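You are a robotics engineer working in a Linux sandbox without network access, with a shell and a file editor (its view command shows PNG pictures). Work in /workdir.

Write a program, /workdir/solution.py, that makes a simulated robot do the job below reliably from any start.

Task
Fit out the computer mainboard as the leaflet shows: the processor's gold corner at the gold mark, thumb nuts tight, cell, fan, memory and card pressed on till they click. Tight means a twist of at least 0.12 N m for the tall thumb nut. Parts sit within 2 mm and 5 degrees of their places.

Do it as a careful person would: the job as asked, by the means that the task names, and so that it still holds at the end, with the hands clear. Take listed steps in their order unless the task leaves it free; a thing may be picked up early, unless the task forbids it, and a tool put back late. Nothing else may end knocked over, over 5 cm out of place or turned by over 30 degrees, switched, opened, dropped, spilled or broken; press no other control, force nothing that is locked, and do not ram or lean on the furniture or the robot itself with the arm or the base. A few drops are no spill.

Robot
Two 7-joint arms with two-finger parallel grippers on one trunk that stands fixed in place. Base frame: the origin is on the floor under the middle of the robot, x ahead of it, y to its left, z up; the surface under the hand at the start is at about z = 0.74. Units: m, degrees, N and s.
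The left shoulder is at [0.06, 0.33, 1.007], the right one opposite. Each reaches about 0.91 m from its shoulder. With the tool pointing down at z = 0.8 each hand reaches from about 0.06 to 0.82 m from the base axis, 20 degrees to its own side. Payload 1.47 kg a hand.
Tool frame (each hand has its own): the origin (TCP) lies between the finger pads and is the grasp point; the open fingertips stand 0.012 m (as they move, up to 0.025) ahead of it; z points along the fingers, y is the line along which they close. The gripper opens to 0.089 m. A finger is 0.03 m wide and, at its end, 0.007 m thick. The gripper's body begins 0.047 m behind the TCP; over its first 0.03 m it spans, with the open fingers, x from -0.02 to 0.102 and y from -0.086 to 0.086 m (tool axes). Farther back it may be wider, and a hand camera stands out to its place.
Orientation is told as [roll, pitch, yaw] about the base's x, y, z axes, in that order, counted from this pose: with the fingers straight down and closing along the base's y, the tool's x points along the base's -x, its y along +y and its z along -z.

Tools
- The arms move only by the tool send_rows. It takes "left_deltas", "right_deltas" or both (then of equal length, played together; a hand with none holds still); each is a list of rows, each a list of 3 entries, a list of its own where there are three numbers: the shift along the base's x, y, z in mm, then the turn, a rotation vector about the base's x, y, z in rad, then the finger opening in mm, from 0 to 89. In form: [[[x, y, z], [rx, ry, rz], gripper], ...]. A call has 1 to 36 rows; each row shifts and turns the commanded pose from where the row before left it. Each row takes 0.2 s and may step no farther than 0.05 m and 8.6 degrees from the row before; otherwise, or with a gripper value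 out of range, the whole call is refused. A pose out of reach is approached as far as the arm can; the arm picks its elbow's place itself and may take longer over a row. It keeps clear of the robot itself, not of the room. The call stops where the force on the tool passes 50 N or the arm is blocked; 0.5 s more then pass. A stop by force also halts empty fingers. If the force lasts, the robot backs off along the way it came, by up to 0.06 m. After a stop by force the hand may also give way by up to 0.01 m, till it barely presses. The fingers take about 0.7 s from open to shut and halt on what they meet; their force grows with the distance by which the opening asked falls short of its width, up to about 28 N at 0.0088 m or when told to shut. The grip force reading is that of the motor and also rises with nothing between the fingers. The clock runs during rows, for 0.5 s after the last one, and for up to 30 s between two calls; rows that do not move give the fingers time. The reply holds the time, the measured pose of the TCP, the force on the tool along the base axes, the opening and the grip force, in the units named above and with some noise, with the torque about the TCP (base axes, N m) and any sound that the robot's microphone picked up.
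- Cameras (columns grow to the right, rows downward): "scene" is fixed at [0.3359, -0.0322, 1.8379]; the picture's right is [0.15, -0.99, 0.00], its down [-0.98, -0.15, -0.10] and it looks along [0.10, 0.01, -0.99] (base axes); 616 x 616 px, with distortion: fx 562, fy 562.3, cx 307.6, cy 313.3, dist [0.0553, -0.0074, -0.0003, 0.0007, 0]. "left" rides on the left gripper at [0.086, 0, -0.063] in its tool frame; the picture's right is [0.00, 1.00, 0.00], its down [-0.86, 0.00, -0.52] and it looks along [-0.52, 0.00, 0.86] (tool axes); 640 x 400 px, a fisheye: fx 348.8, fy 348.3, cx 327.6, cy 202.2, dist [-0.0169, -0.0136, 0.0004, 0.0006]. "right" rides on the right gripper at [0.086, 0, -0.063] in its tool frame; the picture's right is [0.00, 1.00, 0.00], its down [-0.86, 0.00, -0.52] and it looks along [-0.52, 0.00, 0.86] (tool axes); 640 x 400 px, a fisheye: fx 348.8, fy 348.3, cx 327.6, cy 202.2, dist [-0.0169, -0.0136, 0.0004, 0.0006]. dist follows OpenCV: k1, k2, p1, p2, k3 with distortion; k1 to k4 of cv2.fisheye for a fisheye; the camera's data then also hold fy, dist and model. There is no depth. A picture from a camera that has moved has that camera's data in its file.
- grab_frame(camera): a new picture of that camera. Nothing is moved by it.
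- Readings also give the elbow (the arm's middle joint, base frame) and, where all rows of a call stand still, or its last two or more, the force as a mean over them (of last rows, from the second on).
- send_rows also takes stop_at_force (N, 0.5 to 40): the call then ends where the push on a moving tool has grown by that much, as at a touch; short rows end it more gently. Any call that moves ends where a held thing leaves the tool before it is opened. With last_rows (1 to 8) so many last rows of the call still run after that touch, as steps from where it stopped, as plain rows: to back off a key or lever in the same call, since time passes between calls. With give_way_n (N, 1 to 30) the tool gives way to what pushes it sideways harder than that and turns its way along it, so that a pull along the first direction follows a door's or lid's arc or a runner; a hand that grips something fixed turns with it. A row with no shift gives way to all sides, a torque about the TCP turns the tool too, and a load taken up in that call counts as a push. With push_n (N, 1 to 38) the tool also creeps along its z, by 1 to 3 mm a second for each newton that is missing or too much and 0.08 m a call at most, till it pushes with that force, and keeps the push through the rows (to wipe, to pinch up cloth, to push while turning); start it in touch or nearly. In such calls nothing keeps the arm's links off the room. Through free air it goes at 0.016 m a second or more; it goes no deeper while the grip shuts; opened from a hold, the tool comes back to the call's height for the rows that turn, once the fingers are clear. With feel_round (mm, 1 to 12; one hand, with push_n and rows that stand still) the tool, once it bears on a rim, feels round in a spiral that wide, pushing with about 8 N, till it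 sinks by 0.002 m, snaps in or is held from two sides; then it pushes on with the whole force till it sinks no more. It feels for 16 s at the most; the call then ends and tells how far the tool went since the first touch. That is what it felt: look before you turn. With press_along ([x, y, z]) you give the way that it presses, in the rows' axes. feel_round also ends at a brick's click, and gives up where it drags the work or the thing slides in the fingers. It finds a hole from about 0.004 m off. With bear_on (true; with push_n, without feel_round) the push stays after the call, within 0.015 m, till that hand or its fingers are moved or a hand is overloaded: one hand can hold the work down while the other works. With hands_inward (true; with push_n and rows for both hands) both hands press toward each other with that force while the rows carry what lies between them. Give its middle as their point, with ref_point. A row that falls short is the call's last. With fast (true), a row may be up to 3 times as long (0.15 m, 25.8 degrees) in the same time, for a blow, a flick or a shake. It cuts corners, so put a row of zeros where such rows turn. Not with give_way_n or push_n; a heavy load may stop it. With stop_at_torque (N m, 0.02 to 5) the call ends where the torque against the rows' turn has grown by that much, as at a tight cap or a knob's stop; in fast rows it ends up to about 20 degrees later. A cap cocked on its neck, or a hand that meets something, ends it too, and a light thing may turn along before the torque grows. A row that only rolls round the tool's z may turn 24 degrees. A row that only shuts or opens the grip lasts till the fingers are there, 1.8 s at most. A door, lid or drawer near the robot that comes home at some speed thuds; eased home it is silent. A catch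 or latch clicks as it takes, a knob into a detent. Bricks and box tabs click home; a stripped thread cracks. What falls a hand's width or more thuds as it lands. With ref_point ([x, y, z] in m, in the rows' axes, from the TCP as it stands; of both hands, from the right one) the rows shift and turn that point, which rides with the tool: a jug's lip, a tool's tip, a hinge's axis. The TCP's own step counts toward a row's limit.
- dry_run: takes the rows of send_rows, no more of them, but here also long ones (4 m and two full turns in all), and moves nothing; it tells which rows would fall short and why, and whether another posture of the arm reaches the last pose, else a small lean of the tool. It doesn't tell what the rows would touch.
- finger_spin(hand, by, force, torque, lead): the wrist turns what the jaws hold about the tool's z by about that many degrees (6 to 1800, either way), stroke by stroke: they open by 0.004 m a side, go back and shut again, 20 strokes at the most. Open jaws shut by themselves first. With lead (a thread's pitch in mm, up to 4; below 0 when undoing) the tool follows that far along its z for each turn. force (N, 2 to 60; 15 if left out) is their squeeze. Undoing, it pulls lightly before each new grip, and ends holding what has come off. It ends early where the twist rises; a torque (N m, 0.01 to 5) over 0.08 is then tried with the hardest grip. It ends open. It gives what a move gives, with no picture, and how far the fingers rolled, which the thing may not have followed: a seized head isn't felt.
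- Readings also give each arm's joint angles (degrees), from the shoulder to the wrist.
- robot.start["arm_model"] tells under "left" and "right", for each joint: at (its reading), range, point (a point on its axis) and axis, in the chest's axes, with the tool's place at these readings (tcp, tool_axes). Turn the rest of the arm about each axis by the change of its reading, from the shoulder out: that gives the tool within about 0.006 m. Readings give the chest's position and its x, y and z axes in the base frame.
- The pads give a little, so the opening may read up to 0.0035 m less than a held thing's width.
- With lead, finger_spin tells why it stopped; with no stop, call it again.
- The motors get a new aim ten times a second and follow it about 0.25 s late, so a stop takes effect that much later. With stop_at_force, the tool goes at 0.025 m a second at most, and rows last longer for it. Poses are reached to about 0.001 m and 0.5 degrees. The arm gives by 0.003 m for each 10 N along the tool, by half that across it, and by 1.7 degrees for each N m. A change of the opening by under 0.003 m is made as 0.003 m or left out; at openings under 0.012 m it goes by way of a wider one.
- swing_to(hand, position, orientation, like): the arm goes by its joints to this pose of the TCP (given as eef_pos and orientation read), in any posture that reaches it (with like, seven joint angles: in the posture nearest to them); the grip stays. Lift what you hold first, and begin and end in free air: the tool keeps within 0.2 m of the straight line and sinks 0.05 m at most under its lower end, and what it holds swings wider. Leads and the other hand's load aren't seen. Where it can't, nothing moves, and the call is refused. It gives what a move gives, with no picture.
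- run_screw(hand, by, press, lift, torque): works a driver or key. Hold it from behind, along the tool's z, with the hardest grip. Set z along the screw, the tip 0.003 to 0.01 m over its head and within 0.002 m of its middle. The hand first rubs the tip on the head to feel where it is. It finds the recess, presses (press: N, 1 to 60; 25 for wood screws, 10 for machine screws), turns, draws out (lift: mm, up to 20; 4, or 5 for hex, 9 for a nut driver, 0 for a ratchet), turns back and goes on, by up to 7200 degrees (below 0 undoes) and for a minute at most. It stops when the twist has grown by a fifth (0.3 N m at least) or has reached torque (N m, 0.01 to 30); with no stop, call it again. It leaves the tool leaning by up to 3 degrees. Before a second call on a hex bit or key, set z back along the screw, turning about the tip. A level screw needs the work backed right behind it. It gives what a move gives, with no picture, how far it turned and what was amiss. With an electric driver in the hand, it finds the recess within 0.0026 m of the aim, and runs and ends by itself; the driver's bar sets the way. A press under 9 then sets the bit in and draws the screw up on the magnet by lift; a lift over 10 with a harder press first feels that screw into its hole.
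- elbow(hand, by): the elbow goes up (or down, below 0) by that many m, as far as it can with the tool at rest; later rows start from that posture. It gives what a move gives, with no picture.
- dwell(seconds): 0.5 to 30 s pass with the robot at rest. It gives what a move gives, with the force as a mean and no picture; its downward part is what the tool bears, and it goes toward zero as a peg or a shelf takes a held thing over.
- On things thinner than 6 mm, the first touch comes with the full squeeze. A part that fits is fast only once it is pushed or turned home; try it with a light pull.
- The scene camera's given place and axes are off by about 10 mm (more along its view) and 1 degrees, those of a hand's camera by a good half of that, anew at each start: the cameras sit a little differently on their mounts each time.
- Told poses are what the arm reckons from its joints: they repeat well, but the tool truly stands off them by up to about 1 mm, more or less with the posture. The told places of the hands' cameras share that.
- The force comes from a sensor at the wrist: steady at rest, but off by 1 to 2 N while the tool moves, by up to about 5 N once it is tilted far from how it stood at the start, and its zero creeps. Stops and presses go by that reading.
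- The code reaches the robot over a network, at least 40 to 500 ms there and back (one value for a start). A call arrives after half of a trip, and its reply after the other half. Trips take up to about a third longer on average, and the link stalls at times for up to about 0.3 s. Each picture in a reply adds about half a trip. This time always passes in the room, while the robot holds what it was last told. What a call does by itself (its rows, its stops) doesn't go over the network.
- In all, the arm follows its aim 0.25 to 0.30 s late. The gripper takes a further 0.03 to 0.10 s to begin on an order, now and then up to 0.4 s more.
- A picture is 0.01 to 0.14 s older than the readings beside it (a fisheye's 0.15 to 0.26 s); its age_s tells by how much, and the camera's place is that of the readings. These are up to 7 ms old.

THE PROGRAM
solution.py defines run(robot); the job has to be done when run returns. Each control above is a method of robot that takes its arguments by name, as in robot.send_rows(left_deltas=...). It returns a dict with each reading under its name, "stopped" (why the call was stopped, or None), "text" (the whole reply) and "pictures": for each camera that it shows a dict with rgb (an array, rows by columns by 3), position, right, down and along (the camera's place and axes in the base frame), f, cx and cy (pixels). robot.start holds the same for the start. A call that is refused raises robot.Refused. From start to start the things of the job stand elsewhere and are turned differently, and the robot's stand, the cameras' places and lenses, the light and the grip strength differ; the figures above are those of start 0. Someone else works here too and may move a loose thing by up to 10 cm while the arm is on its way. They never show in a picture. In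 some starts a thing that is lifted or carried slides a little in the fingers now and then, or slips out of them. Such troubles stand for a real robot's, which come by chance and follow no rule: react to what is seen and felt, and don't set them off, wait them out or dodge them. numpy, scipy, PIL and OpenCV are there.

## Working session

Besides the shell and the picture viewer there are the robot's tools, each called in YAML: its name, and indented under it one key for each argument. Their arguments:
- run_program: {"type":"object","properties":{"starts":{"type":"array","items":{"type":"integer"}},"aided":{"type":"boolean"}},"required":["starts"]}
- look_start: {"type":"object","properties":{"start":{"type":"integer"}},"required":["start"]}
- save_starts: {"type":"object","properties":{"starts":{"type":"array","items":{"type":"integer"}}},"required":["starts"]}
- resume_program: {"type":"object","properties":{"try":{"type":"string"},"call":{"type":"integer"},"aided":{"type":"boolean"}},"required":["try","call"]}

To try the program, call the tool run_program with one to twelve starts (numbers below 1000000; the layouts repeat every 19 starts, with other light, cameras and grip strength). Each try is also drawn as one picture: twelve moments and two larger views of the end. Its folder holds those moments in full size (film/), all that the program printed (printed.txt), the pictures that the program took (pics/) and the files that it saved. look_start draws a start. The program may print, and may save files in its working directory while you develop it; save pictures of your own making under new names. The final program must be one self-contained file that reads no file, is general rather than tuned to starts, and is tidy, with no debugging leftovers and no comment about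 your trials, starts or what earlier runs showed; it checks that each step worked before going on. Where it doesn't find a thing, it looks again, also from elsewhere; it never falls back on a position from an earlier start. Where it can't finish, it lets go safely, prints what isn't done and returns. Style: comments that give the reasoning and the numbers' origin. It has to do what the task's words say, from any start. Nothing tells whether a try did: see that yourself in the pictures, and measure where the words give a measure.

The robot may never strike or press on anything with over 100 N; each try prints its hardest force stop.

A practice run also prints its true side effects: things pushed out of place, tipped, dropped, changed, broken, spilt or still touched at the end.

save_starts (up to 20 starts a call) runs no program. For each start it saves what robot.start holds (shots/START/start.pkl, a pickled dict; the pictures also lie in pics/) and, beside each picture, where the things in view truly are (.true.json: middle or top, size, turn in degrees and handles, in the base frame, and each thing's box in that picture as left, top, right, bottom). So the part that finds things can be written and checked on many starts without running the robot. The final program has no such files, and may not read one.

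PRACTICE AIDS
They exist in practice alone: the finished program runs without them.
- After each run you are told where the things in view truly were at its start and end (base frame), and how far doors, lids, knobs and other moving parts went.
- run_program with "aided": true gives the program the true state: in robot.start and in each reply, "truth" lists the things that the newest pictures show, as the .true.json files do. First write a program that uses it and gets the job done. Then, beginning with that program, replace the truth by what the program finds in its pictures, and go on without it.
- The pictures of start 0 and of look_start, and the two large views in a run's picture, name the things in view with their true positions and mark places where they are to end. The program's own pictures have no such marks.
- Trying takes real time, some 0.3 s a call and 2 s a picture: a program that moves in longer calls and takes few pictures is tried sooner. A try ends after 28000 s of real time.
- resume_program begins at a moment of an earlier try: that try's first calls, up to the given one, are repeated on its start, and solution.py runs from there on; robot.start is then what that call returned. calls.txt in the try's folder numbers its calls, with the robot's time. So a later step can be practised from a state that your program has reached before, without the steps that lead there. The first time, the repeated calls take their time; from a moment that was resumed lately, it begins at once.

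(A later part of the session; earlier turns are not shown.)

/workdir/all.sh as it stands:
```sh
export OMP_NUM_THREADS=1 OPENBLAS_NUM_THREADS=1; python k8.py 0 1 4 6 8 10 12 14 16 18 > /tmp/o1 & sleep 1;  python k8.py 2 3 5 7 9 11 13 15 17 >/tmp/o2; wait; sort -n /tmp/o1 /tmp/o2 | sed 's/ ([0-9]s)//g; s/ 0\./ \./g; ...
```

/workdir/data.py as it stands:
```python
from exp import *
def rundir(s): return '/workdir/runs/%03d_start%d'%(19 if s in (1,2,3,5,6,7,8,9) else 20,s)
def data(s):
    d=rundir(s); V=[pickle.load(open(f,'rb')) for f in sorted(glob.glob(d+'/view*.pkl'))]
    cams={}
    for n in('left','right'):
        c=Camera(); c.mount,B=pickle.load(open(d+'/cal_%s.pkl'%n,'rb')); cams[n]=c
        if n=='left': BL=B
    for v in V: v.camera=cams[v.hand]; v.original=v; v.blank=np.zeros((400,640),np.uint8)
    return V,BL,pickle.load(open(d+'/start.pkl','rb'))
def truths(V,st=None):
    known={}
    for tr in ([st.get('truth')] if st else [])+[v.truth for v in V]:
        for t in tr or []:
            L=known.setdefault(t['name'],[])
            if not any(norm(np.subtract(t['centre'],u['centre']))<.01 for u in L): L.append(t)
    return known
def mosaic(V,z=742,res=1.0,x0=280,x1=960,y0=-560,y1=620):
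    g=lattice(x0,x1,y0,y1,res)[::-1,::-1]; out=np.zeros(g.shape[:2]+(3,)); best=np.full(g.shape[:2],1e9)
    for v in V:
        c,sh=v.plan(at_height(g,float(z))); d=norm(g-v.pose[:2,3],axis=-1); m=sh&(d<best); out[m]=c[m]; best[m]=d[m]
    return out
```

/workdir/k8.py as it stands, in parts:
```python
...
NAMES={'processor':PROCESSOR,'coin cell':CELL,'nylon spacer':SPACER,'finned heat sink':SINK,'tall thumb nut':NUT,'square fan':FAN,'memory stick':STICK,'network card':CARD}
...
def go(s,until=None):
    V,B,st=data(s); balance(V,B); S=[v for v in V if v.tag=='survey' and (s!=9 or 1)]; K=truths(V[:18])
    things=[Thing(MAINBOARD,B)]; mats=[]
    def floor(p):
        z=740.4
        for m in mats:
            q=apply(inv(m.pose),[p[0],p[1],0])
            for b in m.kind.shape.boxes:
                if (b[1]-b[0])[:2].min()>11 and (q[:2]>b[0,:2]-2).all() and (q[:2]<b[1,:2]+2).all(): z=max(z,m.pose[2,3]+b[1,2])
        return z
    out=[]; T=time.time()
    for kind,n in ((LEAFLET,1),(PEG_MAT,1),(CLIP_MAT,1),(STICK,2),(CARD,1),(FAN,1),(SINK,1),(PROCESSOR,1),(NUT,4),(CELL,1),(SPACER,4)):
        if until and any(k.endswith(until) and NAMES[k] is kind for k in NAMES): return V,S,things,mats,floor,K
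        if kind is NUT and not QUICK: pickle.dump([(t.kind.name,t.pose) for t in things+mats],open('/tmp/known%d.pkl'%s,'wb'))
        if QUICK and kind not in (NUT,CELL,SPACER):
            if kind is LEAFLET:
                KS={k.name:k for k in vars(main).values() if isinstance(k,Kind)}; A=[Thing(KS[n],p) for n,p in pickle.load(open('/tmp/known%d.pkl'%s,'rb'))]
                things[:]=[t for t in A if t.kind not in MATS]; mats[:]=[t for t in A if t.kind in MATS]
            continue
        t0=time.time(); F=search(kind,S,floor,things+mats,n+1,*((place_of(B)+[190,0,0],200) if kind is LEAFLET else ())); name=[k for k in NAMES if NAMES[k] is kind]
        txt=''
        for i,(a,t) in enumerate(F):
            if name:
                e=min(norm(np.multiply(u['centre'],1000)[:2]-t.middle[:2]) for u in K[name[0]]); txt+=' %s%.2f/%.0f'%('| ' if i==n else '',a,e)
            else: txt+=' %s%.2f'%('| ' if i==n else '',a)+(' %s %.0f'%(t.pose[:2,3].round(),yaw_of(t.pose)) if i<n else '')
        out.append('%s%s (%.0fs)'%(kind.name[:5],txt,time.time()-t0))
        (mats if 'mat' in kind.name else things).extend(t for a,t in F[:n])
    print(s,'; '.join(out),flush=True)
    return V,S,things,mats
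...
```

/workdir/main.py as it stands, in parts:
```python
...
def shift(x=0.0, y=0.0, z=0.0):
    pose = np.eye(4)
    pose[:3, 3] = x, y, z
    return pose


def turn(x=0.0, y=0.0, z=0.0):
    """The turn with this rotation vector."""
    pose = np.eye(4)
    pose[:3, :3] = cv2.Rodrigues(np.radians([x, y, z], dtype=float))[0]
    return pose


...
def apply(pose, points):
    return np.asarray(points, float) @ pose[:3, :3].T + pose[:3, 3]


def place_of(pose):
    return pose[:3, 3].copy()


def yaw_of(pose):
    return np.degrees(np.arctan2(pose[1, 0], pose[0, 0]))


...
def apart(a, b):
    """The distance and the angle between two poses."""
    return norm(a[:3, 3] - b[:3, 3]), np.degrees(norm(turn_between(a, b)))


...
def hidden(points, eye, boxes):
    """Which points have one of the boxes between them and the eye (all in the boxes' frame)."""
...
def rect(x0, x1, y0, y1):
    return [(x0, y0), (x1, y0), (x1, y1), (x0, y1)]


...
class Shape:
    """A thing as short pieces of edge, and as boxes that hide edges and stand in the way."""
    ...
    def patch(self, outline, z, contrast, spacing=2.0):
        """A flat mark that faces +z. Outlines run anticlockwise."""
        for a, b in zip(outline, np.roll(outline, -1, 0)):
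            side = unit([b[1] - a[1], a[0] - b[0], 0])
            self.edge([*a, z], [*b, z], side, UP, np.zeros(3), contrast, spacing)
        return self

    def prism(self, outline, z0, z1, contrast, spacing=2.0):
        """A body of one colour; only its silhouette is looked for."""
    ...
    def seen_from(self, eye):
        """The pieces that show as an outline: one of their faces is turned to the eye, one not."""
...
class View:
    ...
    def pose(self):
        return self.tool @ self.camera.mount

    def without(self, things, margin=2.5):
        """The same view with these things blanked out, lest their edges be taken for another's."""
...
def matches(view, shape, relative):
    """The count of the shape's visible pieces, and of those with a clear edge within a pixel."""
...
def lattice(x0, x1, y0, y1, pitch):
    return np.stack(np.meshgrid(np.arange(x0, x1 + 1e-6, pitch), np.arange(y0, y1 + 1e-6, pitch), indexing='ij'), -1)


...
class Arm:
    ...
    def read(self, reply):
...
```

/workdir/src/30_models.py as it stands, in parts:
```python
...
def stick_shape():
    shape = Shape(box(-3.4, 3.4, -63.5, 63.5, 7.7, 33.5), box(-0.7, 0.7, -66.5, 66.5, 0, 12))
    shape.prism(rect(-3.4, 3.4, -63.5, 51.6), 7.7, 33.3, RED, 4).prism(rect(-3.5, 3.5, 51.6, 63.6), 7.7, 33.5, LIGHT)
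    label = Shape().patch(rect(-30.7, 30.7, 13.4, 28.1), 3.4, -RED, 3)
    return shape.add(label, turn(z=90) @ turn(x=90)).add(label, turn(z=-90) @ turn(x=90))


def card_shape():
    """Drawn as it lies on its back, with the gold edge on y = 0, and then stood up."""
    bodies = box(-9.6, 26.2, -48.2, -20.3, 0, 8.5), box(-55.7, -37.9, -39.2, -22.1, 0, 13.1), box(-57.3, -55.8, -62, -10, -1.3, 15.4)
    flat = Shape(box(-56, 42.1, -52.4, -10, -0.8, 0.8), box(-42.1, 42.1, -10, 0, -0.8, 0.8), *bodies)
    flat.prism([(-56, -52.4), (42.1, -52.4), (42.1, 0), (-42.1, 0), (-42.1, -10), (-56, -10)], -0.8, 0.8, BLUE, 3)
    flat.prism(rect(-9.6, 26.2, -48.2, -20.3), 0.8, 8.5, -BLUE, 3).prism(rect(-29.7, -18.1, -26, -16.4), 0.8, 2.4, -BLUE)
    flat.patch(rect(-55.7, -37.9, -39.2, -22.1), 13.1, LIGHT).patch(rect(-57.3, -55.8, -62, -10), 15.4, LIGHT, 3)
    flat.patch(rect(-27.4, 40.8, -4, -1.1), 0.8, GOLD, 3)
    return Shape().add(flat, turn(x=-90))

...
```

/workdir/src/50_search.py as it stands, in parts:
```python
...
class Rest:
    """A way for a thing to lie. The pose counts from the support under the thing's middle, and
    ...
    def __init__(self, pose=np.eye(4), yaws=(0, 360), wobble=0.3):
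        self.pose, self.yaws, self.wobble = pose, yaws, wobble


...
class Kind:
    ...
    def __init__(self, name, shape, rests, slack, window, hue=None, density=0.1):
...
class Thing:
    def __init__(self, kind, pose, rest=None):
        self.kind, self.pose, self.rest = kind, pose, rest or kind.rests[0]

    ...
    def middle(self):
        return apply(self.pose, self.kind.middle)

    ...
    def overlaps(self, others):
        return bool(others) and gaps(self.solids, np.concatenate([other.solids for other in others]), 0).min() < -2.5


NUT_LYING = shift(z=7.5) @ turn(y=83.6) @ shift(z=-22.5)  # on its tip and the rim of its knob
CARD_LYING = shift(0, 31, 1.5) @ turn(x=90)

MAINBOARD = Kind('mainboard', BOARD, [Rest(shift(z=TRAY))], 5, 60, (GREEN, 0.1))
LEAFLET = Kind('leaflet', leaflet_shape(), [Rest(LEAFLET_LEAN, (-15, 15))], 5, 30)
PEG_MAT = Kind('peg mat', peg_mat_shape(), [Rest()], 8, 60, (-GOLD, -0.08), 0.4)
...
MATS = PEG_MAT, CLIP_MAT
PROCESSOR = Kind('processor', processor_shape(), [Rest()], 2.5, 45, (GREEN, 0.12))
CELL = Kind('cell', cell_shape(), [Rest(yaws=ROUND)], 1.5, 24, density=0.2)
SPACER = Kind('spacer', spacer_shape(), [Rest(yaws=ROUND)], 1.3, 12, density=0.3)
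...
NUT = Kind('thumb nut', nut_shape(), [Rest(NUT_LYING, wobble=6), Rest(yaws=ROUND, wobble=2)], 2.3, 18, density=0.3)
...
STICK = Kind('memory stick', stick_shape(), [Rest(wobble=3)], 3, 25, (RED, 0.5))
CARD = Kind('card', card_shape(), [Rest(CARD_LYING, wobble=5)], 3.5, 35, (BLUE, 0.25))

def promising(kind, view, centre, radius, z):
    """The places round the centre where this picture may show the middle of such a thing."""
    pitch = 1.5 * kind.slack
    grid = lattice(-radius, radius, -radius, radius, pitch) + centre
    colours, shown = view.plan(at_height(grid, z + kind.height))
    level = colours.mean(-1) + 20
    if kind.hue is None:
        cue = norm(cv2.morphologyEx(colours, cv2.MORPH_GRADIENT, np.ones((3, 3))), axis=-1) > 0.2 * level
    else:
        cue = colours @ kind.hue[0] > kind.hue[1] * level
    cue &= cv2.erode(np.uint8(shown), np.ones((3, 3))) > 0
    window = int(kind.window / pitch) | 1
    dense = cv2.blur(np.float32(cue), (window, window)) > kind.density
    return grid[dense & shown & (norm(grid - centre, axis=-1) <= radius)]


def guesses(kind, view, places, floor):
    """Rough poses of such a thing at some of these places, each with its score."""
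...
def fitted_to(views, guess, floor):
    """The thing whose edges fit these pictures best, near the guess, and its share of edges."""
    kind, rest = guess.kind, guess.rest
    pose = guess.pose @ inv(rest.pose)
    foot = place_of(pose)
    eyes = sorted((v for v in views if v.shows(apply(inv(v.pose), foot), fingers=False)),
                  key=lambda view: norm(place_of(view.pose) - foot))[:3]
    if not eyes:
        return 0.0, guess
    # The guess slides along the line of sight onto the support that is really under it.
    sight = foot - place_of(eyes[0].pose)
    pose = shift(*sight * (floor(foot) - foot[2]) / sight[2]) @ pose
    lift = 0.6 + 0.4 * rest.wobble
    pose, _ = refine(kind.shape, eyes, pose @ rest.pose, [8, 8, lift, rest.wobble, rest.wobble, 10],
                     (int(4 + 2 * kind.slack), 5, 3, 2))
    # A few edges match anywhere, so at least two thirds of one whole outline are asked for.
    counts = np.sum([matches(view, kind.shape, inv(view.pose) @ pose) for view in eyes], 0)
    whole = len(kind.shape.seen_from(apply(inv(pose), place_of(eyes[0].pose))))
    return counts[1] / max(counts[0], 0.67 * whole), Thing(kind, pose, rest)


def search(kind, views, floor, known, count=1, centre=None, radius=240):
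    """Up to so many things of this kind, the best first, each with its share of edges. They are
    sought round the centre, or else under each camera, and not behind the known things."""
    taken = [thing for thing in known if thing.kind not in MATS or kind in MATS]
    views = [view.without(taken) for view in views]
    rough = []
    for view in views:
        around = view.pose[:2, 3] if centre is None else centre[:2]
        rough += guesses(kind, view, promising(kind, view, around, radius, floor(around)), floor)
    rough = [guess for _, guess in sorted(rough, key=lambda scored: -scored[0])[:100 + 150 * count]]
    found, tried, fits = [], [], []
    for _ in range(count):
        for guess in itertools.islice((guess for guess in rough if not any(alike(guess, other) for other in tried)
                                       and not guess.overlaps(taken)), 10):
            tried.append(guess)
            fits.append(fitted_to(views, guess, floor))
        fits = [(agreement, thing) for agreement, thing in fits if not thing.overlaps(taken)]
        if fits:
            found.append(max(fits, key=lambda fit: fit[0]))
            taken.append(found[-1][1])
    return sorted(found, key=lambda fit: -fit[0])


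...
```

View /workdir/v/a.png

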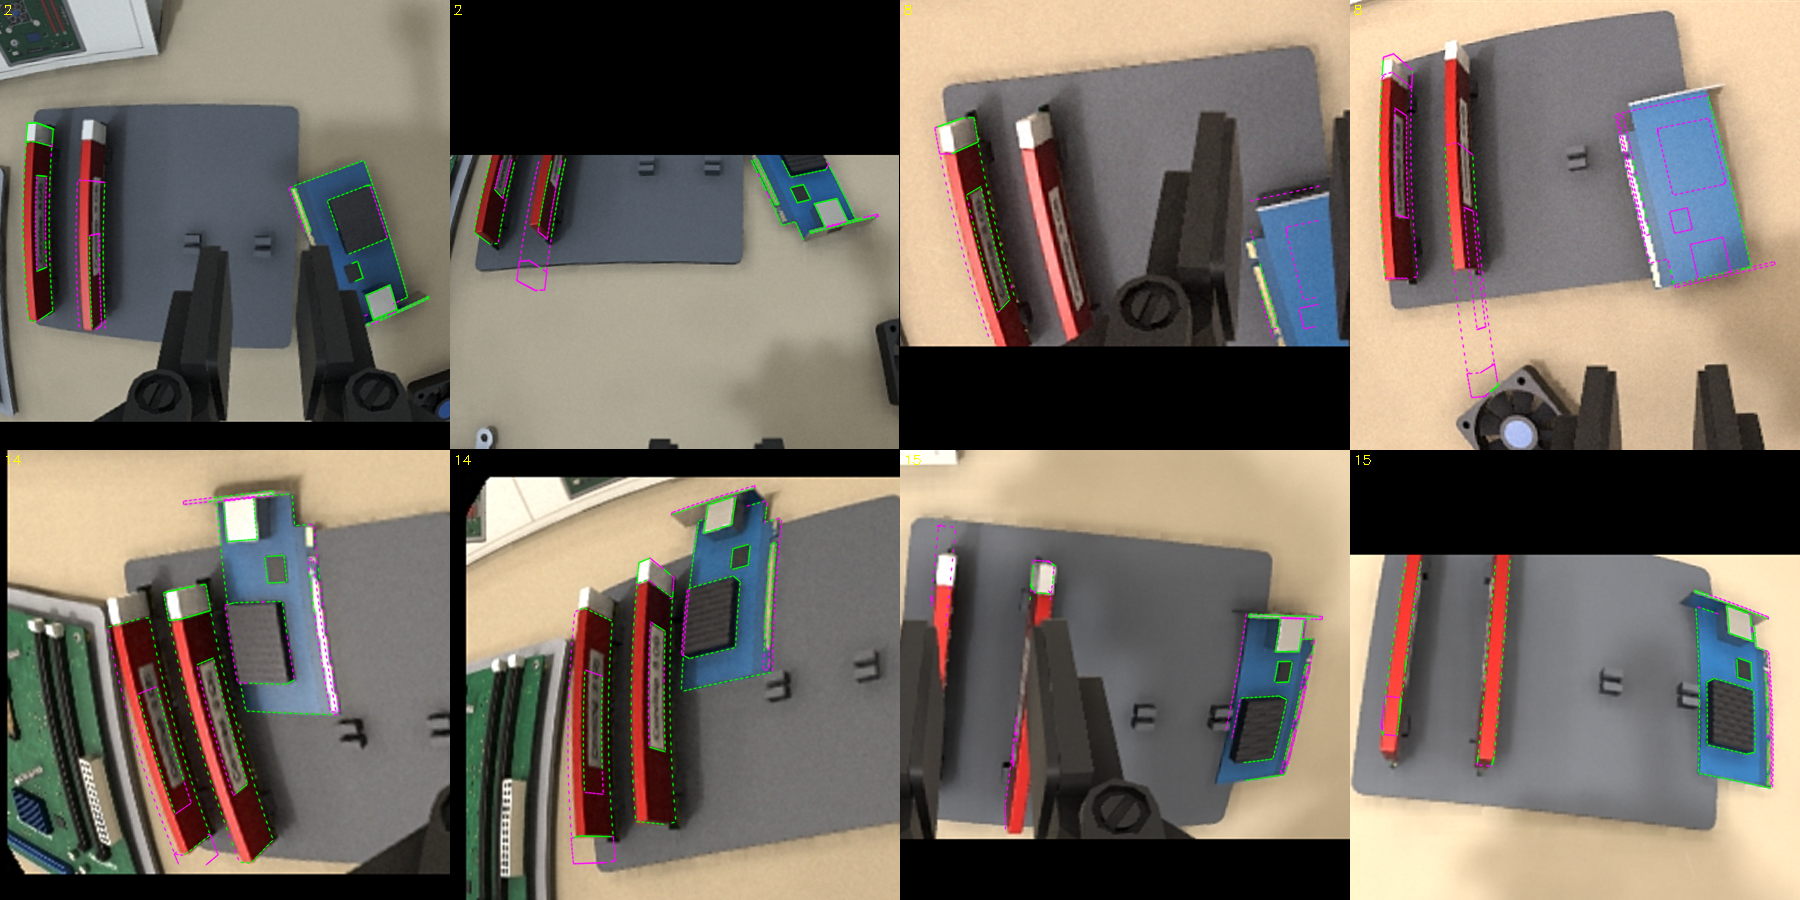

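```bash
cd /workdir; python - <<'E'
p='src/50_search.py'; s=open(p).read()
a=s.index("def search(")
s=s[:a]+'''def search(kind, views, floor, known, centre, radius):
    """The best match of this kind round the centre, clear of the known things, or None."""
    taken = [thing for thing in known if thing.kind not in MATS or kind in MATS]
    views = [view.without(taken) for view in views]
    rough = []
    for view in views:
        rough += guesses(kind, view, promising(kind, view, centre[:2], radius, floor(centre)), floor)
    tried = []
    for _, guess in sorted(rough, key=lambda scored: -scored[0])[:200]:
        if len(tried) < 10 and not any(alike(guess, other) for other in tried) and not guess.overlaps(taken):
            tried.append(guess)
    fits = [fit for fit in (fitted_to(views, guess, floor) for guess in tried) if fit and not fit.overlaps(taken)]
    return max(fits, key=lambda fit: fit.evidence, default=None)


def alike(a, b):
    return a.rest is b.rest and norm(a.middle - b.middle) < 3 * a.kind.slack and apart(a.pose, b.pose)[1] < 20
'''
s=s.replace("""    if not eyes:
        return 0.0, guess""","""    if not eyes:
        return None""")
a=s.index("    # A few edges match anywhere"); b=s.index("def search(")
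s=s[:a]+'''    visible, matching = np.sum([matches(view, kind.shape, inv(view.pose) @ pose) for view in eyes], 0)
    # A few edges match anywhere, so at least two thirds of one whole outline are asked for.
    visible = max(visible, 0.67 * len(kind.shape.seen_from(apply(inv(pose), place_of(eyes[0].pose)))))
    return Thing(kind, pose, rest, matching - BY_CHANCE * visible) if matching > BY_CHANCE * visible else None


'''+s[b:]
s=s.replace("""    def __init__(self, kind, pose, rest=None):
        self.kind, self.pose, self.rest = kind, pose, rest or kind.rests[0]""","""    def __init__(self, kind, pose, rest=None, evidence=0.0):
        self.kind, self.pose, self.rest, self.evidence = kind, pose, rest or kind.rests[0], evidence""")
s=s.replace("""CARD_LYING = shift(0, 31, 1.5) @ turn(x=90)
""","""CARD_FACE_UP = shift(0, 31, 1.5) @ turn(x=90)
CARD_FACE_DOWN = shift(0, -31, 10.7) @ turn(y=4.8) @ turn(x=-90)  # on its bracket and its cooler
BY_CHANCE = 0.33  # the share of a wrong outline that may meet edges all the same
""").replace("[Rest(CARD_LYING, wobble=5)]","[Rest(CARD_FACE_UP, wobble=5), Rest(CARD_FACE_DOWN, wobble=5)]")
s=s.replace("""    grid = lattice(-radius, radius, -radius, radius, pitch) + centre
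""","""    # Far to the side of a camera things are too small and too much hidden.
    low, high = np.maximum(centre - radius, view.pose[:2, 3] - 240), np.minimum(centre + radius, view.pose[:2, 3] + 240)
    if (high - low).min() < 2 * pitch:
        return np.zeros((0, 2))
    grid = lattice(low[0], high[0], low[1], high[1], pitch)
""").replace("(norm(grid - centre, axis=-1) <= radius)]","(norm(grid - centre, axis=-1) <= radius) & (norm(grid - view.pose[:2, 3], axis=-1) <= 240)]")
open(p,'w').write(s)
p='src/30_models.py'; s=open(p).read()
s=s.replace("""    flat.patch(rect(-27.4, 40.8, -4, -1.1), 0.8, GOLD, 3)
""","""    flat.prism(rect(-27.4, 40.8, -4, -1.1), -0.9, 0.9, GOLD, 3)
""").replace(""".patch(rect(-57.3, -55.8, -62, -10), 15.4, LIGHT, 3)""",""".patch(rect(-57.3, -55.8, -62, -10), 15.4, LIGHT, 3)
    flat.add(Shape().patch(rect(-57.3, -55.8, 10, 62), 1.3, LIGHT, 3), turn(x=180))""")
s=s.replace("rect(-3.4, 3.4, -63.5, 51.6), 7.7, 33.3, RED, 4).prism(rect(-3.5, 3.5, 51.6, 63.6), 7.7, 33.5, LIGHT)","rect(-3.4, 3.4, -63.5, 51.6), 7.7, 33.3, RED, 4).prism(rect(-3.5, 3.5, 51.6, 63.6), 7.7, 33.5, LIGHT, 1.5)")
open(p,'w').write(s)
s=open('k8.py').read()
a=s.index("        t0=time.time(); F=search"); b=s.index("    print(s,'; '")
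s=s[:a]+'''        t0=time.time(); name=[k for k in NAMES if NAMES[k] is kind]; txt=''
        peg=[m for m in mats if m.kind is PEG_MAT]
        for i in range(n):
            for c,r in ([(place_of(B)+[190,0,0],200)] if kind is LEAFLET else [(place_of(peg[0].pose),r) for r in {CELL:(110,300),NUT:(270,400),SPACER:(280,450),PROCESSOR:(120,300)}[kind]] if kind in(CELL,NUT,SPACER,PROCESSOR) else [(place_of(B),700)]):
                t=search(kind,S,floor,things+mats,c,r)
                if t and t.evidence>8: break
            if not t: txt+=' none'; continue
            if name: txt+=' %.0f/%.0f'%(t.evidence,min(norm(np.multiply(u['centre'],1000)[:2]-t.middle[:2]) for u in K[name[0]]))+('*' if t.rest is not kind.rests[0] else '')
            else: txt+=' %.0f'%t.evidence
            (mats if 'mat' in kind.name else things).append(t)
        out.append('%s%s (%.0fs)'%(kind.name[:5],txt,time.time()-t0))
'''+s[b:]
open('k8.py','w').write(s)
E
time bash all.sh
```

```text
0 leafl 52; peg m 261; clip  49; memor 111/0 57/5; card 139/1; fan 73/2; heat  260/1; proce 153/1; thumb 59/1 37/1 38/0 37/1 (15s); cell 48/0; space 94/0 60/0 72/0 none
1 leafl 35; peg m 251; clip  71; memor 119/1 67/3; card 133/1; fan 95/1; heat  180/0; proce 212/0; thumb 66/1 61/1 80/0 26/1 (16s); cell 48/0; space 95/0 79/0 66/1 58/1
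2 leafl 35; peg m 74; clip  11; memor 107/1 77/2; card 187/1; fan 109/1; heat  218/1; proce 127/2; thumb 56/1 37/2 35/3 35/2 (15s); cell 16/1; space 65/2 59/1 51/2 98/1
3 leafl 38; peg m 119; clip  56; memor 103/0 68/3; card 122/0; fan 54/3; heat  220/1; proce 117/1; thumb 52/2 52/1 47/2 51/2 (21s); cell 28/1; space 67/1 47/1 46/1 37/1
4 leafl 19; peg m 103; clip  47; memor 118/1 56/2; card 148/2; fan 73/0; heat  238/1; proce 105/1; thumb 46/2 35/3 35/5 24/2 (21s); cell 16/0; space 54/2 52/1 37/0 71/1
5 leafl 41; peg m 249; clip  72; memor 212/1 194/0; card 165/1; fan 111/1; heat  280/0; proce 249/1; thumb 81/0 46/1 40/1 22/1 (23s); cell 43/1; space 91/0 83/1 70/1 66/1
6 leafl 43; peg m 140; clip  54; memor 159/0 99/1; card 155/1; fan 96/1; heat  213/1; proce 162/1; thumb 64/1 54/1 47/1 36/2 (25s); cell 29/2; space 67/1 66/2 65/1 70/1
7 leafl 27; peg m 116; clip  41; memor 126/2 31/1; card 118/1; fan 57/1; heat  113/2; proce 86/1; thumb 49/2 42/2 31/2 26/4 (27s); cell 17/0; space 47/3 43/1 37/2 29/1
8 leafl 40; peg m 219; clip  55; memor 150/3 63/0; card 76/1*; fan 108/0; heat  174/2; proce 237/1; thumb 52/0 27/2 26/3 1/17 (22s); cell 41/0; space 96/0 93/0 69/0 66/0
9 leafl 40; peg m 113 (10s); clip  38; memor 133/13 52/2; card 82/7; fan 63/6; heat  167/1; proce 143/1; thumb 61/1 46/2 42/1 41/3* (20s); cell 30/1; space 65/0 64/1 48/1 35/1
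10 leafl 29; peg m 146; clip  92; memor 178/1 107/1; card 119/2; fan 109/1; heat  250/0; proce 232/1; thumb 63/1 86/1 34/1 34/2 (24s); cell 31/1; space 100/0 93/1 76/0 61/1
11 leafl 47; peg m 190; clip  89; memor 188/1 82/4; card 175/0; fan 81/0; heat  342/1; proce 193/0; thumb 89/0* 63/1 62/1 58/1 (27s); cell 45/0; space 92/1 91/0 77/0 56/1
12 leafl 31; peg m 212; clip  77; memor 173/1 88/0; card 139/1; fan 70/2; heat  240/0; proce 218/1; thumb 61/1 53/2 39/1 47/1 (25s); cell 41/0; space 102/0 98/0 78/1 62/1
13 leafl 56; peg m 164; clip  54; memor 118/1 60/2; card 168/2; fan 104/1; heat  225/0; proce 179/0; thumb 46/2 33/2 33/2 45/1 (17s); cell 17/1; space 81/1 68/1 50/2 85/1
14 leafl 42; peg m 204; clip  86; memor 207/1 223/1; card 150/0; fan 71/1; heat  353/0; proce 277/0; thumb 91/0 59/1 44/1 37/1 (28s); cell 44/0; space 99/1 71/0 70/0 69/1
15 leafl 9; peg m 244; clip  23; memor 56/1 53/2; card 151/1; fan 90/1; heat  114/1; proce 189/1; thumb 35/1 66/2 43/1 47/2 (25s); cell 44/0; space 77/1 58/1 58/2 35/1
16 leafl 35; peg m 134; clip  59; memor 78/2 64/6; card 122/3; fan 86/0; heat  162/1; proce 89/2; thumb 45/1 52/3 69/2 17/8 (28s); cell 15/1; space 46/1 30/1 54/4 34/1
17 leafl 34; peg m 22; clip  62; memor 175/2 125/1; card 114/1; fan 70/1; heat  178/1; proce 87/1; thumb 49/3 38/2 55/5 31/4 (34s); cell 17/4; space 41/2 33/1 28/1 25/1
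18 leafl 67; peg m 200; clip  105; memor 191/1 176/0; card 100/1; fan 72/2; heat  228/1; proce 223/0; thumb 104/0* 68/1 63/0 40/2 (19s); cell 40/0; space 106/0 100/0 71/0 68/0
real	6m25.597s
user	10m36.617s
sys	0m1.024s
```

```bash
cd /workdir; cat > k14.py <<'E'
from k8 import *
for s in range(19):
    V,B,st=data(s); K=truths(V[:18])
    sh=np.array([[60,330],[60,-330]])
    def d(p): return '%3.0f/%3.0f'%tuple(norm(sh-np.array(p)[:2],axis=1))
    def b(x,y): return d(apply(B,[x,y,0]))
    c=lambda n:[np.multiply(u['centre'],1000) for u in K[n]]
    print('%2d'%s,B[:2,3].round(),'%.0f'%yaw_of(B),'sock',b(*SOCKET),'hold',b(*HOLDER),'studs',*[b(*p) for p in STUDS],'mem',b(54,22),b(73,22),'card',b(-14,-78),'| stick',*[d(p) for p in c('memory stick')],'card',d(c('network card')[0]),'nut',max(norm(p[:2]-sh[0]) for p in c('tall thumb nut')).round(),'wall',min(p[1]-B[1,3]+600 for n in('network card','square fan') for p in c(n)).round())
E
python k14.py
```

```text
 0 [629.  21.] -88 sock 667/705 hold 583/665 studs 718/721 685/757 653/654 617/693 mem 695/663 705/656 card 574/610 | stick 808/635 839/632 card 864/576 nut 720.0 wall 265.0
 1 [618. -35.] -90 sock 684/668 hold 600/625 studs 736/686 700/719 673/618 633/654 mem 716/629 727/622 card 595/571 | stick 819/645 847/637 card 968/595 nut 740.0 wall 194.0
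 2 [683.  25.] -97 sock 718/754 hold 636/721 studs 766/764 744/806 695/701 672/747 mem 734/705 741/695 card 615/665 | stick 822/707 846/695 card 947/665 nut 803.0 wall 154.0
 3 [636.  10.] -92 sock 680/706 hold 596/669 studs 730/720 700/758 663/654 631/696 mem 704/662 714/653 card 584/613 | stick 779/599 812/598 card 903/573 nut 737.0 wall 221.0
 4 [618.  16.] -89 sock 660/693 hold 576/655 studs 711/708 678/745 646/642 610/682 mem 687/650 698/642 card 566/599 | stick 786/643 809/628 card 892/631 nut 742.0 wall 271.0
 5 [583.  96.] 86 sock 550/639 hold 634/670 studs 501/640 533/586 572/692 600/642 mem 536/697 531/712 card 651/725 | stick 713/653 738/638 card 873/687 nut 762.0 wall 277.0
 6 [602. 102.] -90 sock 611/729 hold 528/700 studs 660/737 636/782 591/676 564/725 mem 631/679 639/668 card 511/643 | stick 716/639 740/623 card 813/615 nut 676.0 wall 181.0
 7 [639.   3.] -84 sock 681/705 hold 597/657 studs 733/725 694/754 672/655 629/688 mem 715/669 726/663 card 594/604 | stick 830/695 855/686 card 932/699 nut 738.0 wall 309.0
 8 [645.  71.] -86 sock 661/746 hold 577/707 studs 711/761 681/798 645/695 611/735 mem 686/703 696/695 card 565/652 | stick 751/622 780/614 card 852/576 nut 645.0 wall 230.0
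 9 [656. 103.] 84 sock 612/701 hold 694/733 studs 565/701 589/648 638/754 659/705 mem 604/759 601/772 card 717/788 | stick 742/681 762/663 card 886/701 nut 722.0 wall 191.0
10 [666.  54.] -85 sock 686/754 hold 602/711 studs 736/772 704/805 671/704 636/740 mem 713/715 723/707 card 592/657 | stick 801/710 825/697 card 921/709 nut 759.0 wall 199.0
11 [618.  15.] -90 sock 660/693 hold 576/655 studs 711/707 679/745 646/641 610/682 mem 687/649 698/641 card 566/599 | stick 735/580 772/583 card 886/631 nut 750.0 wall 292.0
12 [582.   5.] -93 sock 635/657 hold 551/624 studs 685/667 654/709 619/604 585/650 mem 661/609 671/600 card 540/568 | stick 761/608 790/599 card 936/650 nut 713.0 wall 210.0
13 [615.  20.] -91 sock 656/693 hold 572/657 studs 706/705 675/745 640/641 606/684 mem 681/647 691/638 card 561/601 | stick 799/638 821/622 card 946/674 nut 715.0 wall 246.0
14 [602. 108.] -92 sock 610/733 hold 528/707 studs 658/740 636/786 588/681 564/731 mem 627/681 635/670 card 508/650 | stick 703/657 731/644 card 788/687 nut 744.0 wall 255.0
15 [639. -34.] -96 sock 705/687 hold 621/651 studs 755/700 726/739 687/635 656/678 mem 728/642 737/633 card 608/595 | stick 860/633 887/626 card 978/619 nut 808.0 wall 200.0
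16 [605.   6.] -86 sock 651/677 hold 567/635 studs 703/694 666/728 641/627 600/664 mem 683/637 695/630 card 563/580 | stick 795/616 825/611 card 909/657 nut 712.0 wall 295.0
17 [622.  52.] -88 sock 647/716 hold 563/678 studs 697/730 666/768 632/664 597/706 mem 673/672 683/663 card 552/623 | stick 751/655 775/641 card 799/576 nut 771.0 wall 230.0
18 [643.  56.] -94 sock 668/735 hold 585/704 studs 716/745 693/788 646/683 621/730 mem 686/686 694/676 card 567/648 | stick 760/662 785/649 card 981/755 nut 726.0 wall 246.0
```

```bash
cd /workdir; ls runs | head -40 | tr '\n' ' '; ls runs/015_start0 | head -20 | tr '\n' ' '; grep -l "def press" runs/*/solution.py runs/*/*.py 2>/dev/null | sort -u; ls -la runs/01[0-8]*/ | grep -v 'view\|total' | head -30
```

```text
002_start5 003_start0 004_start0 005_start0 006_start0 007_start0 008_start0 009_start0 010_start0 011_start0 012_start0 013_start0 014_start0 015_start0 016_start0 017_start0 018_start1 018_start14 018_start3 018_start5 019_start1 019_start2 019_start3 019_start4 019_start5 019_start6 019_start7 019_start8 019_start9 020_start0 020_start10 020_start11 020_start12 020_start13 020_start14 020_start15 020_start16 020_start17 020_start18 020_start4 calls.txt card.pkl film film.png log.txt pics printed.txt solution.py view000.pkl view001.pkl view002.pkl view003.pkl view004.pkl view005.pkl view006.pkl view007.pkl runs/013_start0/solution.py
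runs/015_start0/solution.py
runs/017_start0/solution.py
runs/010_start0/:
drwxr-xr-x  4 agent agent    4096 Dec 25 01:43 .
drwxr-xr-x 42 agent agent    4096 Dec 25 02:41 ..
-rw-r--r--  1 agent agent    5101 Jan  1  1970 calls.txt
drwxr-xr-x  2 agent agent    4096 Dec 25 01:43 film
-rw-r--r--  1 agent agent 1150563 Jan  1  1970 film.png
-rw-r--r--  1 agent agent   10780 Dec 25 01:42 log.txt
drwxr-xr-x  2 agent agent    4096 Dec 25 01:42 pics
-rw-r--r--  1 agent agent       0 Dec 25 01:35 printed.txt
-rw-r--r--  1 agent agent     484 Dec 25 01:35 solution.py

runs/011_start0/:
drwxr-xr-x  4 agent agent   4096 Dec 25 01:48 .
drwxr-xr-x 42 agent agent   4096 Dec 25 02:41 ..
-rw-r--r--  1 agent agent   5812 Jan  1  1970 calls.txt
drwxr-xr-x  2 agent agent   4096 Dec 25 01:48 film
-rw-r--r--  1 agent agent 870634 Jan  1  1970 film.png
-rw-r--r--  1 agent agent   9323 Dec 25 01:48 log.txt
drwxr-xr-x  2 agent agent   4096 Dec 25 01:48 pics
-rw-r--r--  1 agent agent      0 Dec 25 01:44 printed.txt
-rw-r--r--  1 agent agent    886 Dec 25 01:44 solution.py

runs/012_start0/:
drwxr-xr-x  4 agent agent   4096 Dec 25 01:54 .
drwxr-xr-x 42 agent agent   4096 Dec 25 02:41 ..
-rw-r--r--  1 agent agent   6371 Jan  1  1970 calls.txt
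drwxr-xr-x  2 agent agent   4096 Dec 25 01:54 film
-rw-r--r--  1 agent agent 987825 Jan  1  1970 film.png
-rw-r--r--  1 agent agent   6404 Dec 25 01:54 log.txt
drwxr-xr-x  2 agent agent   4096 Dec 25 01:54 pics
```

```bash
cd /workdir; for r in 009 012 013 015 017; do echo "== $r"; tail -n +3 runs/${r}_start0/solution.py; done | cut -c1-260
```

```text
== 009
def run(robot):
    r,L,R,V=begin(robot,'/workdir/cal0.pkl')
    B=shift(629.2,20.9,756.8)@turn(z=-88.2)
    S=SH['nylon spacer']
    for p,stud in zip(([311,301,740.4],),STUDS[2:]):
        P=shift(*p); L.jaws=24; G=grasp(apply(P,[0,0,5]),0,12); travel(L,shift(z=25)@G,880)
        P,v=fit(L,S,P,[3,3,.3,0,0,0],'spacer'); G=grasp(apply(P,[0,0,5]),0,12)
        L.move(G); L.set_jaws(6); H=inv(L.pose)@P; H[1,3]=0
        L.move(shift(z=90)@L.pose); goal=shift(*stud,0)@turn(z=90)
        L.move(shift(z=60)@B@goal@inv(H),shift(z=32)@B@goal@inv(H))
        B,v=board(L,B); H=inhand(L,S,H,v,(1.5,.2,.5,0,0,0))
        T=B@goal@inv(H); L.move(shift(z=28)@T); L.move(shift(z=4)@T,pace=2,stop_at_force=5); log('  spacer at',ps(inv(B)@L.pose@H))
        L.set_jaws(18); L.move(shift(z=90)@L.pose)
    # nut pick first, so that the left arm is out of the way
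    L.jaws=26; travel(L,at([700,417,800],90))
    N=find_nut(L.look('nut'),[711,417,747]); 
    S=SH['finned heat sink']; R.jaws=70
    P=shift(524,-182,740.6)@turn(z=176); travel(R,grasp(apply(P,[0,0,60]),86,54))
    R.look(); t=[t for t in r.truth if t['name']=='finned heat sink'][0]; P=shift(t['centre'][0]*1000,t['centre'][1]*1000,740.6)@turn(z=t['yaw'])
    R.move(grasp(apply(P,[0,0,50]),yaw_of(P)-90,54))
    P,v=fit(R,S,P,[3,3,.3,0,0,3],'sink'); G=grasp(apply(P,[0,0,16]),yaw_of(P)-90,54)
    R.move(G); R.set_jaws(40); H=inv(R.pose)@P; H[1,3]=0
    R.move(shift(z=70)@R.pose); goal=shift(*SOCKET,7.4)@turn(z=180)
    travel(R,shift(z=20)@B@goal@inv(H),860)
    B,v=board(R,B); H=inhand(R,S,H,v)
    T=B@goal@inv(H); R.move(shift(z=16)@T); log('  sink at',ps(inv(B)@R.pose@H)); R.look('over'); R.move(shift(z=-1)@T,pace=1,stop_at_force=8); log('  sink at',ps(inv(B)@R.pose@H))
    R.set_jaws(66); R.move(shift(z=50)@R.pose); B,v=board(R,B); p,s=refine(S,[v],B@goal,[1,1,1,1,1,2]); log('  sink is',ps(inv(B)@p),s); truth(r,'finned heat sink')
    R.jaws=30; travel(R,at([450,-200,950],0))
    # nut
    S=SH['tall thumb nut']; N=find_nut(L.look('nut'),[711,417,747])
    d=nut_dir(N); cam=d if abs(wrapped(d-90))<90 else d+180
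    G=grasp(apply(N,[0,0,10]),cam,10,depth=3.8); L.move(shift(z=20)@G); L.move(G,stop_at_force=4); L.set_jaws(0); H=inv(L.pose)@N
    L.move(shift(z=60)@L.pose); v=L.look('held'); H=inhand(L,S,H,v,(1.5,1,.5,.5,2,1))
    log('head side',H[0,2])
    giver=shift(450,20,900)@(hand(90,-45) if H[0,2]<0 else hand(-90,45))
    travel(L,giver,900); N=L.pose@H
    T=N@shift(z=33+tip_z(18))@FINGERS_DOWN; opts=[T@turn(z=a) for a in range(0,360,5)]; T=max(opts,key=lambda t:t[0,0]); log(R.chain.solve(T))
    R.swing(T@shift(z=-70)); R.move(T@shift(z=-22)); N2,v=fit(R,S,N,[2,2,2,1,1,1],'hand-over',(8,5,3,2)); L.look('giver')
    T=shift(*(apply(N2,[0,0,39])-apply(N,[0,0,39])))@T; R.move(T,stop_at_force=5); R.set_jaws(8); L.set_jaws(24); H=inv(R.pose)@N2
    L.move(L.pose@shift(z=-40)); v=R.look('taken'); H=inhand(R,S,H,v,(1.5,1,.5,1,2,0)); log(ps(H))
    L.swing(at([450,300,950],0))
    goal=shift(*STUDS[2],13.7); T=shift(*apply(B@goal,[0,0,0]))@turn(z=30); 
    Hn=H@turn(z=-yaw_of(hand(0)@H)); T=T@inv(Hn)
    travel(R,shift(z=22)@T,900); B,v=board(R,B); Hn=inhand(R,S,Hn,v,(1.5,1,.5,1,2,0))
    T=shift(*apply(B@goal,[0,0,0]))@turn(z=30)@inv(Hn); R.move(shift(z=15)@T); log('  nut at',ps(inv(B)@R.pose@Hn),STUDS[2]); R.move(shift(z=-1)@T,pace=.7,stop_at_force=4); log('  nut at',ps(inv(B)@R.pose@Hn))
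    R.look('set'); truth(r,'tall thumb nut')
== 012
def run(robot):
    r,L,R,V=begin(robot,'/workdir/cal0.pkl')
    B=shift(629.2,20.9,756.8)@turn(z=-88.2)
    R.jaws=8
    B,v=board(R,B)
    for k in range(12):
        rep=R.send([[[0,0,0],[0,0,np.radians(-2)],8]]+R.still(2))
        if k%3==2: R.look(); log([t for t in r.truth if 'nut' in t['name']][0])
    B,v=board(R,B)
    R.set_jaws(26); R.move(R.pose@turn(z=-30)); R.set_jaws(8)
    rep=R.send([[[0,0,0],[0,0,np.radians(-3)],8]]*12,stop_at_torque=0.2); log(rep['text'])
    R.look(); log([t for t in r.truth if 'nut' in t['name']][0])
    R.set_jaws(26)
    rep=R.read(r.finger_spin(hand='right',by=90,force=15,torque=0.2,lead=0.8)); log(rep['text'])
    B,v=board(R,B); log([t for t in r.truth if 'nut' in t['name']][0])
== 013
def press(a,goalf,steps=10,dz=1.5,limit=36):
    for k in range(steps):
        rep=a.send([[[0,0,-dz],[0,0,0],a.jaws]]+a.still(2))
        log('   at',goalf())
        if 'heard' in rep['text'] or a.force[2]>limit: break
def run(robot):
    r,L,R,V=begin(robot,'/workdir/cal0.pkl')
    B=shift(629.2,20.8,756.8)@turn(z=-88.1)
    S=SH['square fan']; R.jaws=72
    P=shift(394,-282,740.4)@turn(z=132); travel(R,grasp(apply(P,[0,0,70]),42,56))
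    R.look(); t=[t for t in r.truth if t['name']=='square fan'][0]; P=shift(t['centre'][0]*1000,t['centre'][1]*1000,740.4)@turn(z=t['yaw'])
    R.move(grasp(apply(P,[0,0,40]),yaw_of(P)-90,56))
    P,v=fit(R,S,P,[3,3,.3,0,0,3],'fan'); G=grasp(apply(P,[0,0,3]),yaw_of(P)-90,56)
    R.move(G); R.set_jaws(44); H=inv(R.pose)@P; H[1,3]=0
    R.move(shift(z=110)@R.pose); goal=shift(*SOCKET,41)@turn(z=180)
    travel(R,shift(z=25)@B@goal@inv(H),880)
    B,v=board(R,B); H=inhand(R,S,H,v)
    T=B@goal@inv(H); R.move(shift(z=8)@T); log('  fan at',ps(inv(B)@R.pose@H)); R.look('over'); R.move(shift(z=-1)@T,pace=1,stop_at_force=5); log('  fan at',ps(inv(B)@R.pose@H))
    press(R,lambda:ps(inv(B)@R.pose@H))
    R.set_jaws(68); R.move(shift(z=50)@R.pose); B,v=board(R,B); p,s=refine(S,[v],B@goal,[1,1,1,1,1,2]); log('  fan is',ps(inv(B)@p),s); truth(r,'square fan')
    S=SH['memory stick']
    for c,x in zip(((679,-189),(684,-231)),MEMORY_SLOTS):
        R.jaws=22; P=shift(*c,744.3)@turn(z=-83); travel(R,grasp(apply(P,[0,0,60]),7,7))
        P,v=fit(R,S,P,[3,3,1,3,3,3],'stick'); truth(r,'memory stick')
        G=P@grasp([0,0,25],90,7); R.move(shift(z=15)@G,G); R.set_jaws(0); H=inv(R.pose)@P; H[1,3]=0
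        R.move(shift(z=25)@R.pose,pace=5); v=R.look('held'); H=inhand(R,S,H,v); R.move(shift(z=70)@R.pose)
        goal=shift(x,22.6,1); travel(R,shift(z=25)@B@goal@inv(H),880)
        B,v=board(R,B); H=inhand(R,S,H,v)
        T=B@goal@inv(H); R.move(shift(z=12)@T); log('  stick at',ps(inv(B)@R.pose@H)); R.look('over'); R.move(shift(z=-1)@T,pace=1,stop_at_force=5); log('  stick at',ps(inv(B)@R.pose@H))
        press(R,lambda:ps(inv(B)@R.pose@H))
        R.set_jaws(13); R.move(shift(z=50)@R.pose); B,v=board(R,B); p,s=refine(S,[v],B@goal,[1,1,1,1,1,2]); log('  stick is',ps(inv(B)@p),s); truth(r,'memory stick')
    R.jaws=34; travel(R,at([620,-314,850],0)); R.look('card'); truth(r,'network card')
== 015
def press(a,goalf,limit=36,dz=3):
    F0=a.force.copy(); out=unit((place_of(a.pose)-a.chain.shoulder)*[1,1,0])
    for k in range(20):
        F=a.force-F0
        d=np.array([0,0,-dz])+0.2*F*[1,1,0]-(0.25*dz*out if F[2]>2 else 0)
        rep=a.send([[(d/2).tolist(),[0,0,0],a.jaws]]*2+a.still(1))
        log('   at',goalf())
        if 'heard' in rep['text'] or a.force[2]>limit: break
    return rep
def run(robot):
    r,L,R,V=begin(robot,'/workdir/cal0.pkl')
    B=shift(629.3,20.9,756.8)@turn(z=-88.1); R.jaws=0
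    S=SH['memory stick']
    B,v=board(R,B); P,s=refine(S,[v],B@shift(53.8,22.4,13.5),[1,1,.3,1,1,1]); H=inv(R.pose)@P
    for x in MEMORY_SLOTS:
        T=B@shift(x,21.4,11)@inv(H); R.move(shift(z=3)@T); R.move(T)
        press(R,lambda:ps(inv(B)@R.pose@H))
        v=R.look('down'); H2=inhand(R,S,H,v,(1.5,.2,2,.5,4,.5)); log('   is',ps(inv(B)@R.pose@H2))
        R.set_jaws(13); R.move(shift(z=50)@R.pose); B,v=board(R,B); p,s=refine(S,[v],B@shift(x,21.4,2),[1,1,2,1,1,2]); log('  stick is',ps(inv(B)@p),s); truth(r,'memory stick')
        if x>60: break
        R.jaws=22; P=shift(684,-231,744.3)@turn(z=-83); travel(R,grasp(apply(P,[0,0,60]),7,7))
        P,v=fit(R,S,P,[3,3,1,3,3,3],'stick')
        G=P@grasp([0,0,25],90,7); R.move(shift(z=15)@G,G); R.set_jaws(0); H=inv(R.pose)@P; H[1,3]=0
        R.move(shift(z=95)@R.pose)
        goal=shift(73,21.4,1); travel(R,shift(z=25)@B@goal@inv(H),880)
        B,v=board(R,B); H=inhand(R,S,H,v)
    # the card
    S=SH['network card']; R.jaws=34; travel(R,at([620,-314,830],0)); v=R.look('card')
    s,P=max((refine(S,[v],shift(636,-315,746)@turn(z=-105+a)@turn(x=90)@shift(7,0,-26),[4,4,2,3,3,5],(14,8,5,3,2))[::-1] for a in (0,90,180,270)),key=lambda a:a[0]); log('card',ps(P),s,P.round(2))
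    opts=[P@shift(-47.6,0.8+2,30.6)@turn(x=-90)@grasp([0,0,0],y,19.4) for y in (90,-90)]
    log([yaw_of(o) for o in opts],R.chain.solve(opts))
    pickle.dump(P,open('card.pkl','wb'))
== 017
def press(a,goalf,limit=36,dz=3):
    F0=a.force.copy(); out=unit((place_of(a.pose)-a.chain.shoulder)*[1,1,0]); tot=np.zeros(3); p0=place_of(a.pose)
    for k in range(20):
        F=a.force-F0; dz=3 if F[2]>3 else 1.5
        d=np.array([0,0,-dz])+0.2*F*[1,1,0]-(0.2*dz*out if F[2]>2 else 0); tot+=d
        rep=a.send([[(d/2).tolist(),[0,0,0],a.jaws]]*2+a.still(1))
        log('   at',goalf())
        if 'heard' in rep['text'] or a.force[2]>limit: break
    back=place_of(a.pose)-(p0+tot)
    a.send([[(back/3).tolist(),[0,0,0],a.jaws]]*3+a.still(1))
    return rep
def run(robot):
    r,L,R,V=begin(robot,'/workdir/cal0.pkl')
    B,H=pickle.load(open('/workdir/runs/016_start0/state.pkl','rb')); L.jaws=0; R.jaws=80
    S=SH['network card']; H=shift(y=.3)@H
    R.move(at([475,10,825],-170,-35))
    T=B@shift(-22.5,CARD_SLOT,11)@inv(H); L.move(shift(z=3)@T); L.move(T); L.look('over'); R.look('side')
    press(L,lambda:ps(inv(B)@L.pose@H))
    v=L.look('down'); R.look('side')
    L.set_jaws(16); L.move(shift(z=50)@L.pose); B,v=board(L,B); v2=R.look('side'); p,s=refine(S,[v,v2],B@shift(-22.5,CARD_SLOT,1),[1,1,2,1,1,2]); log('  card is',ps(inv(B)@p),s); truth(r,'network card')
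    R.move(shift(z=80)@R.pose); R.swing(at([450,-300,950],0))
    orbit(L,apply(B,[-22,CARD_SLOT,30]),(-100,-45,45,100),70,'card')
```

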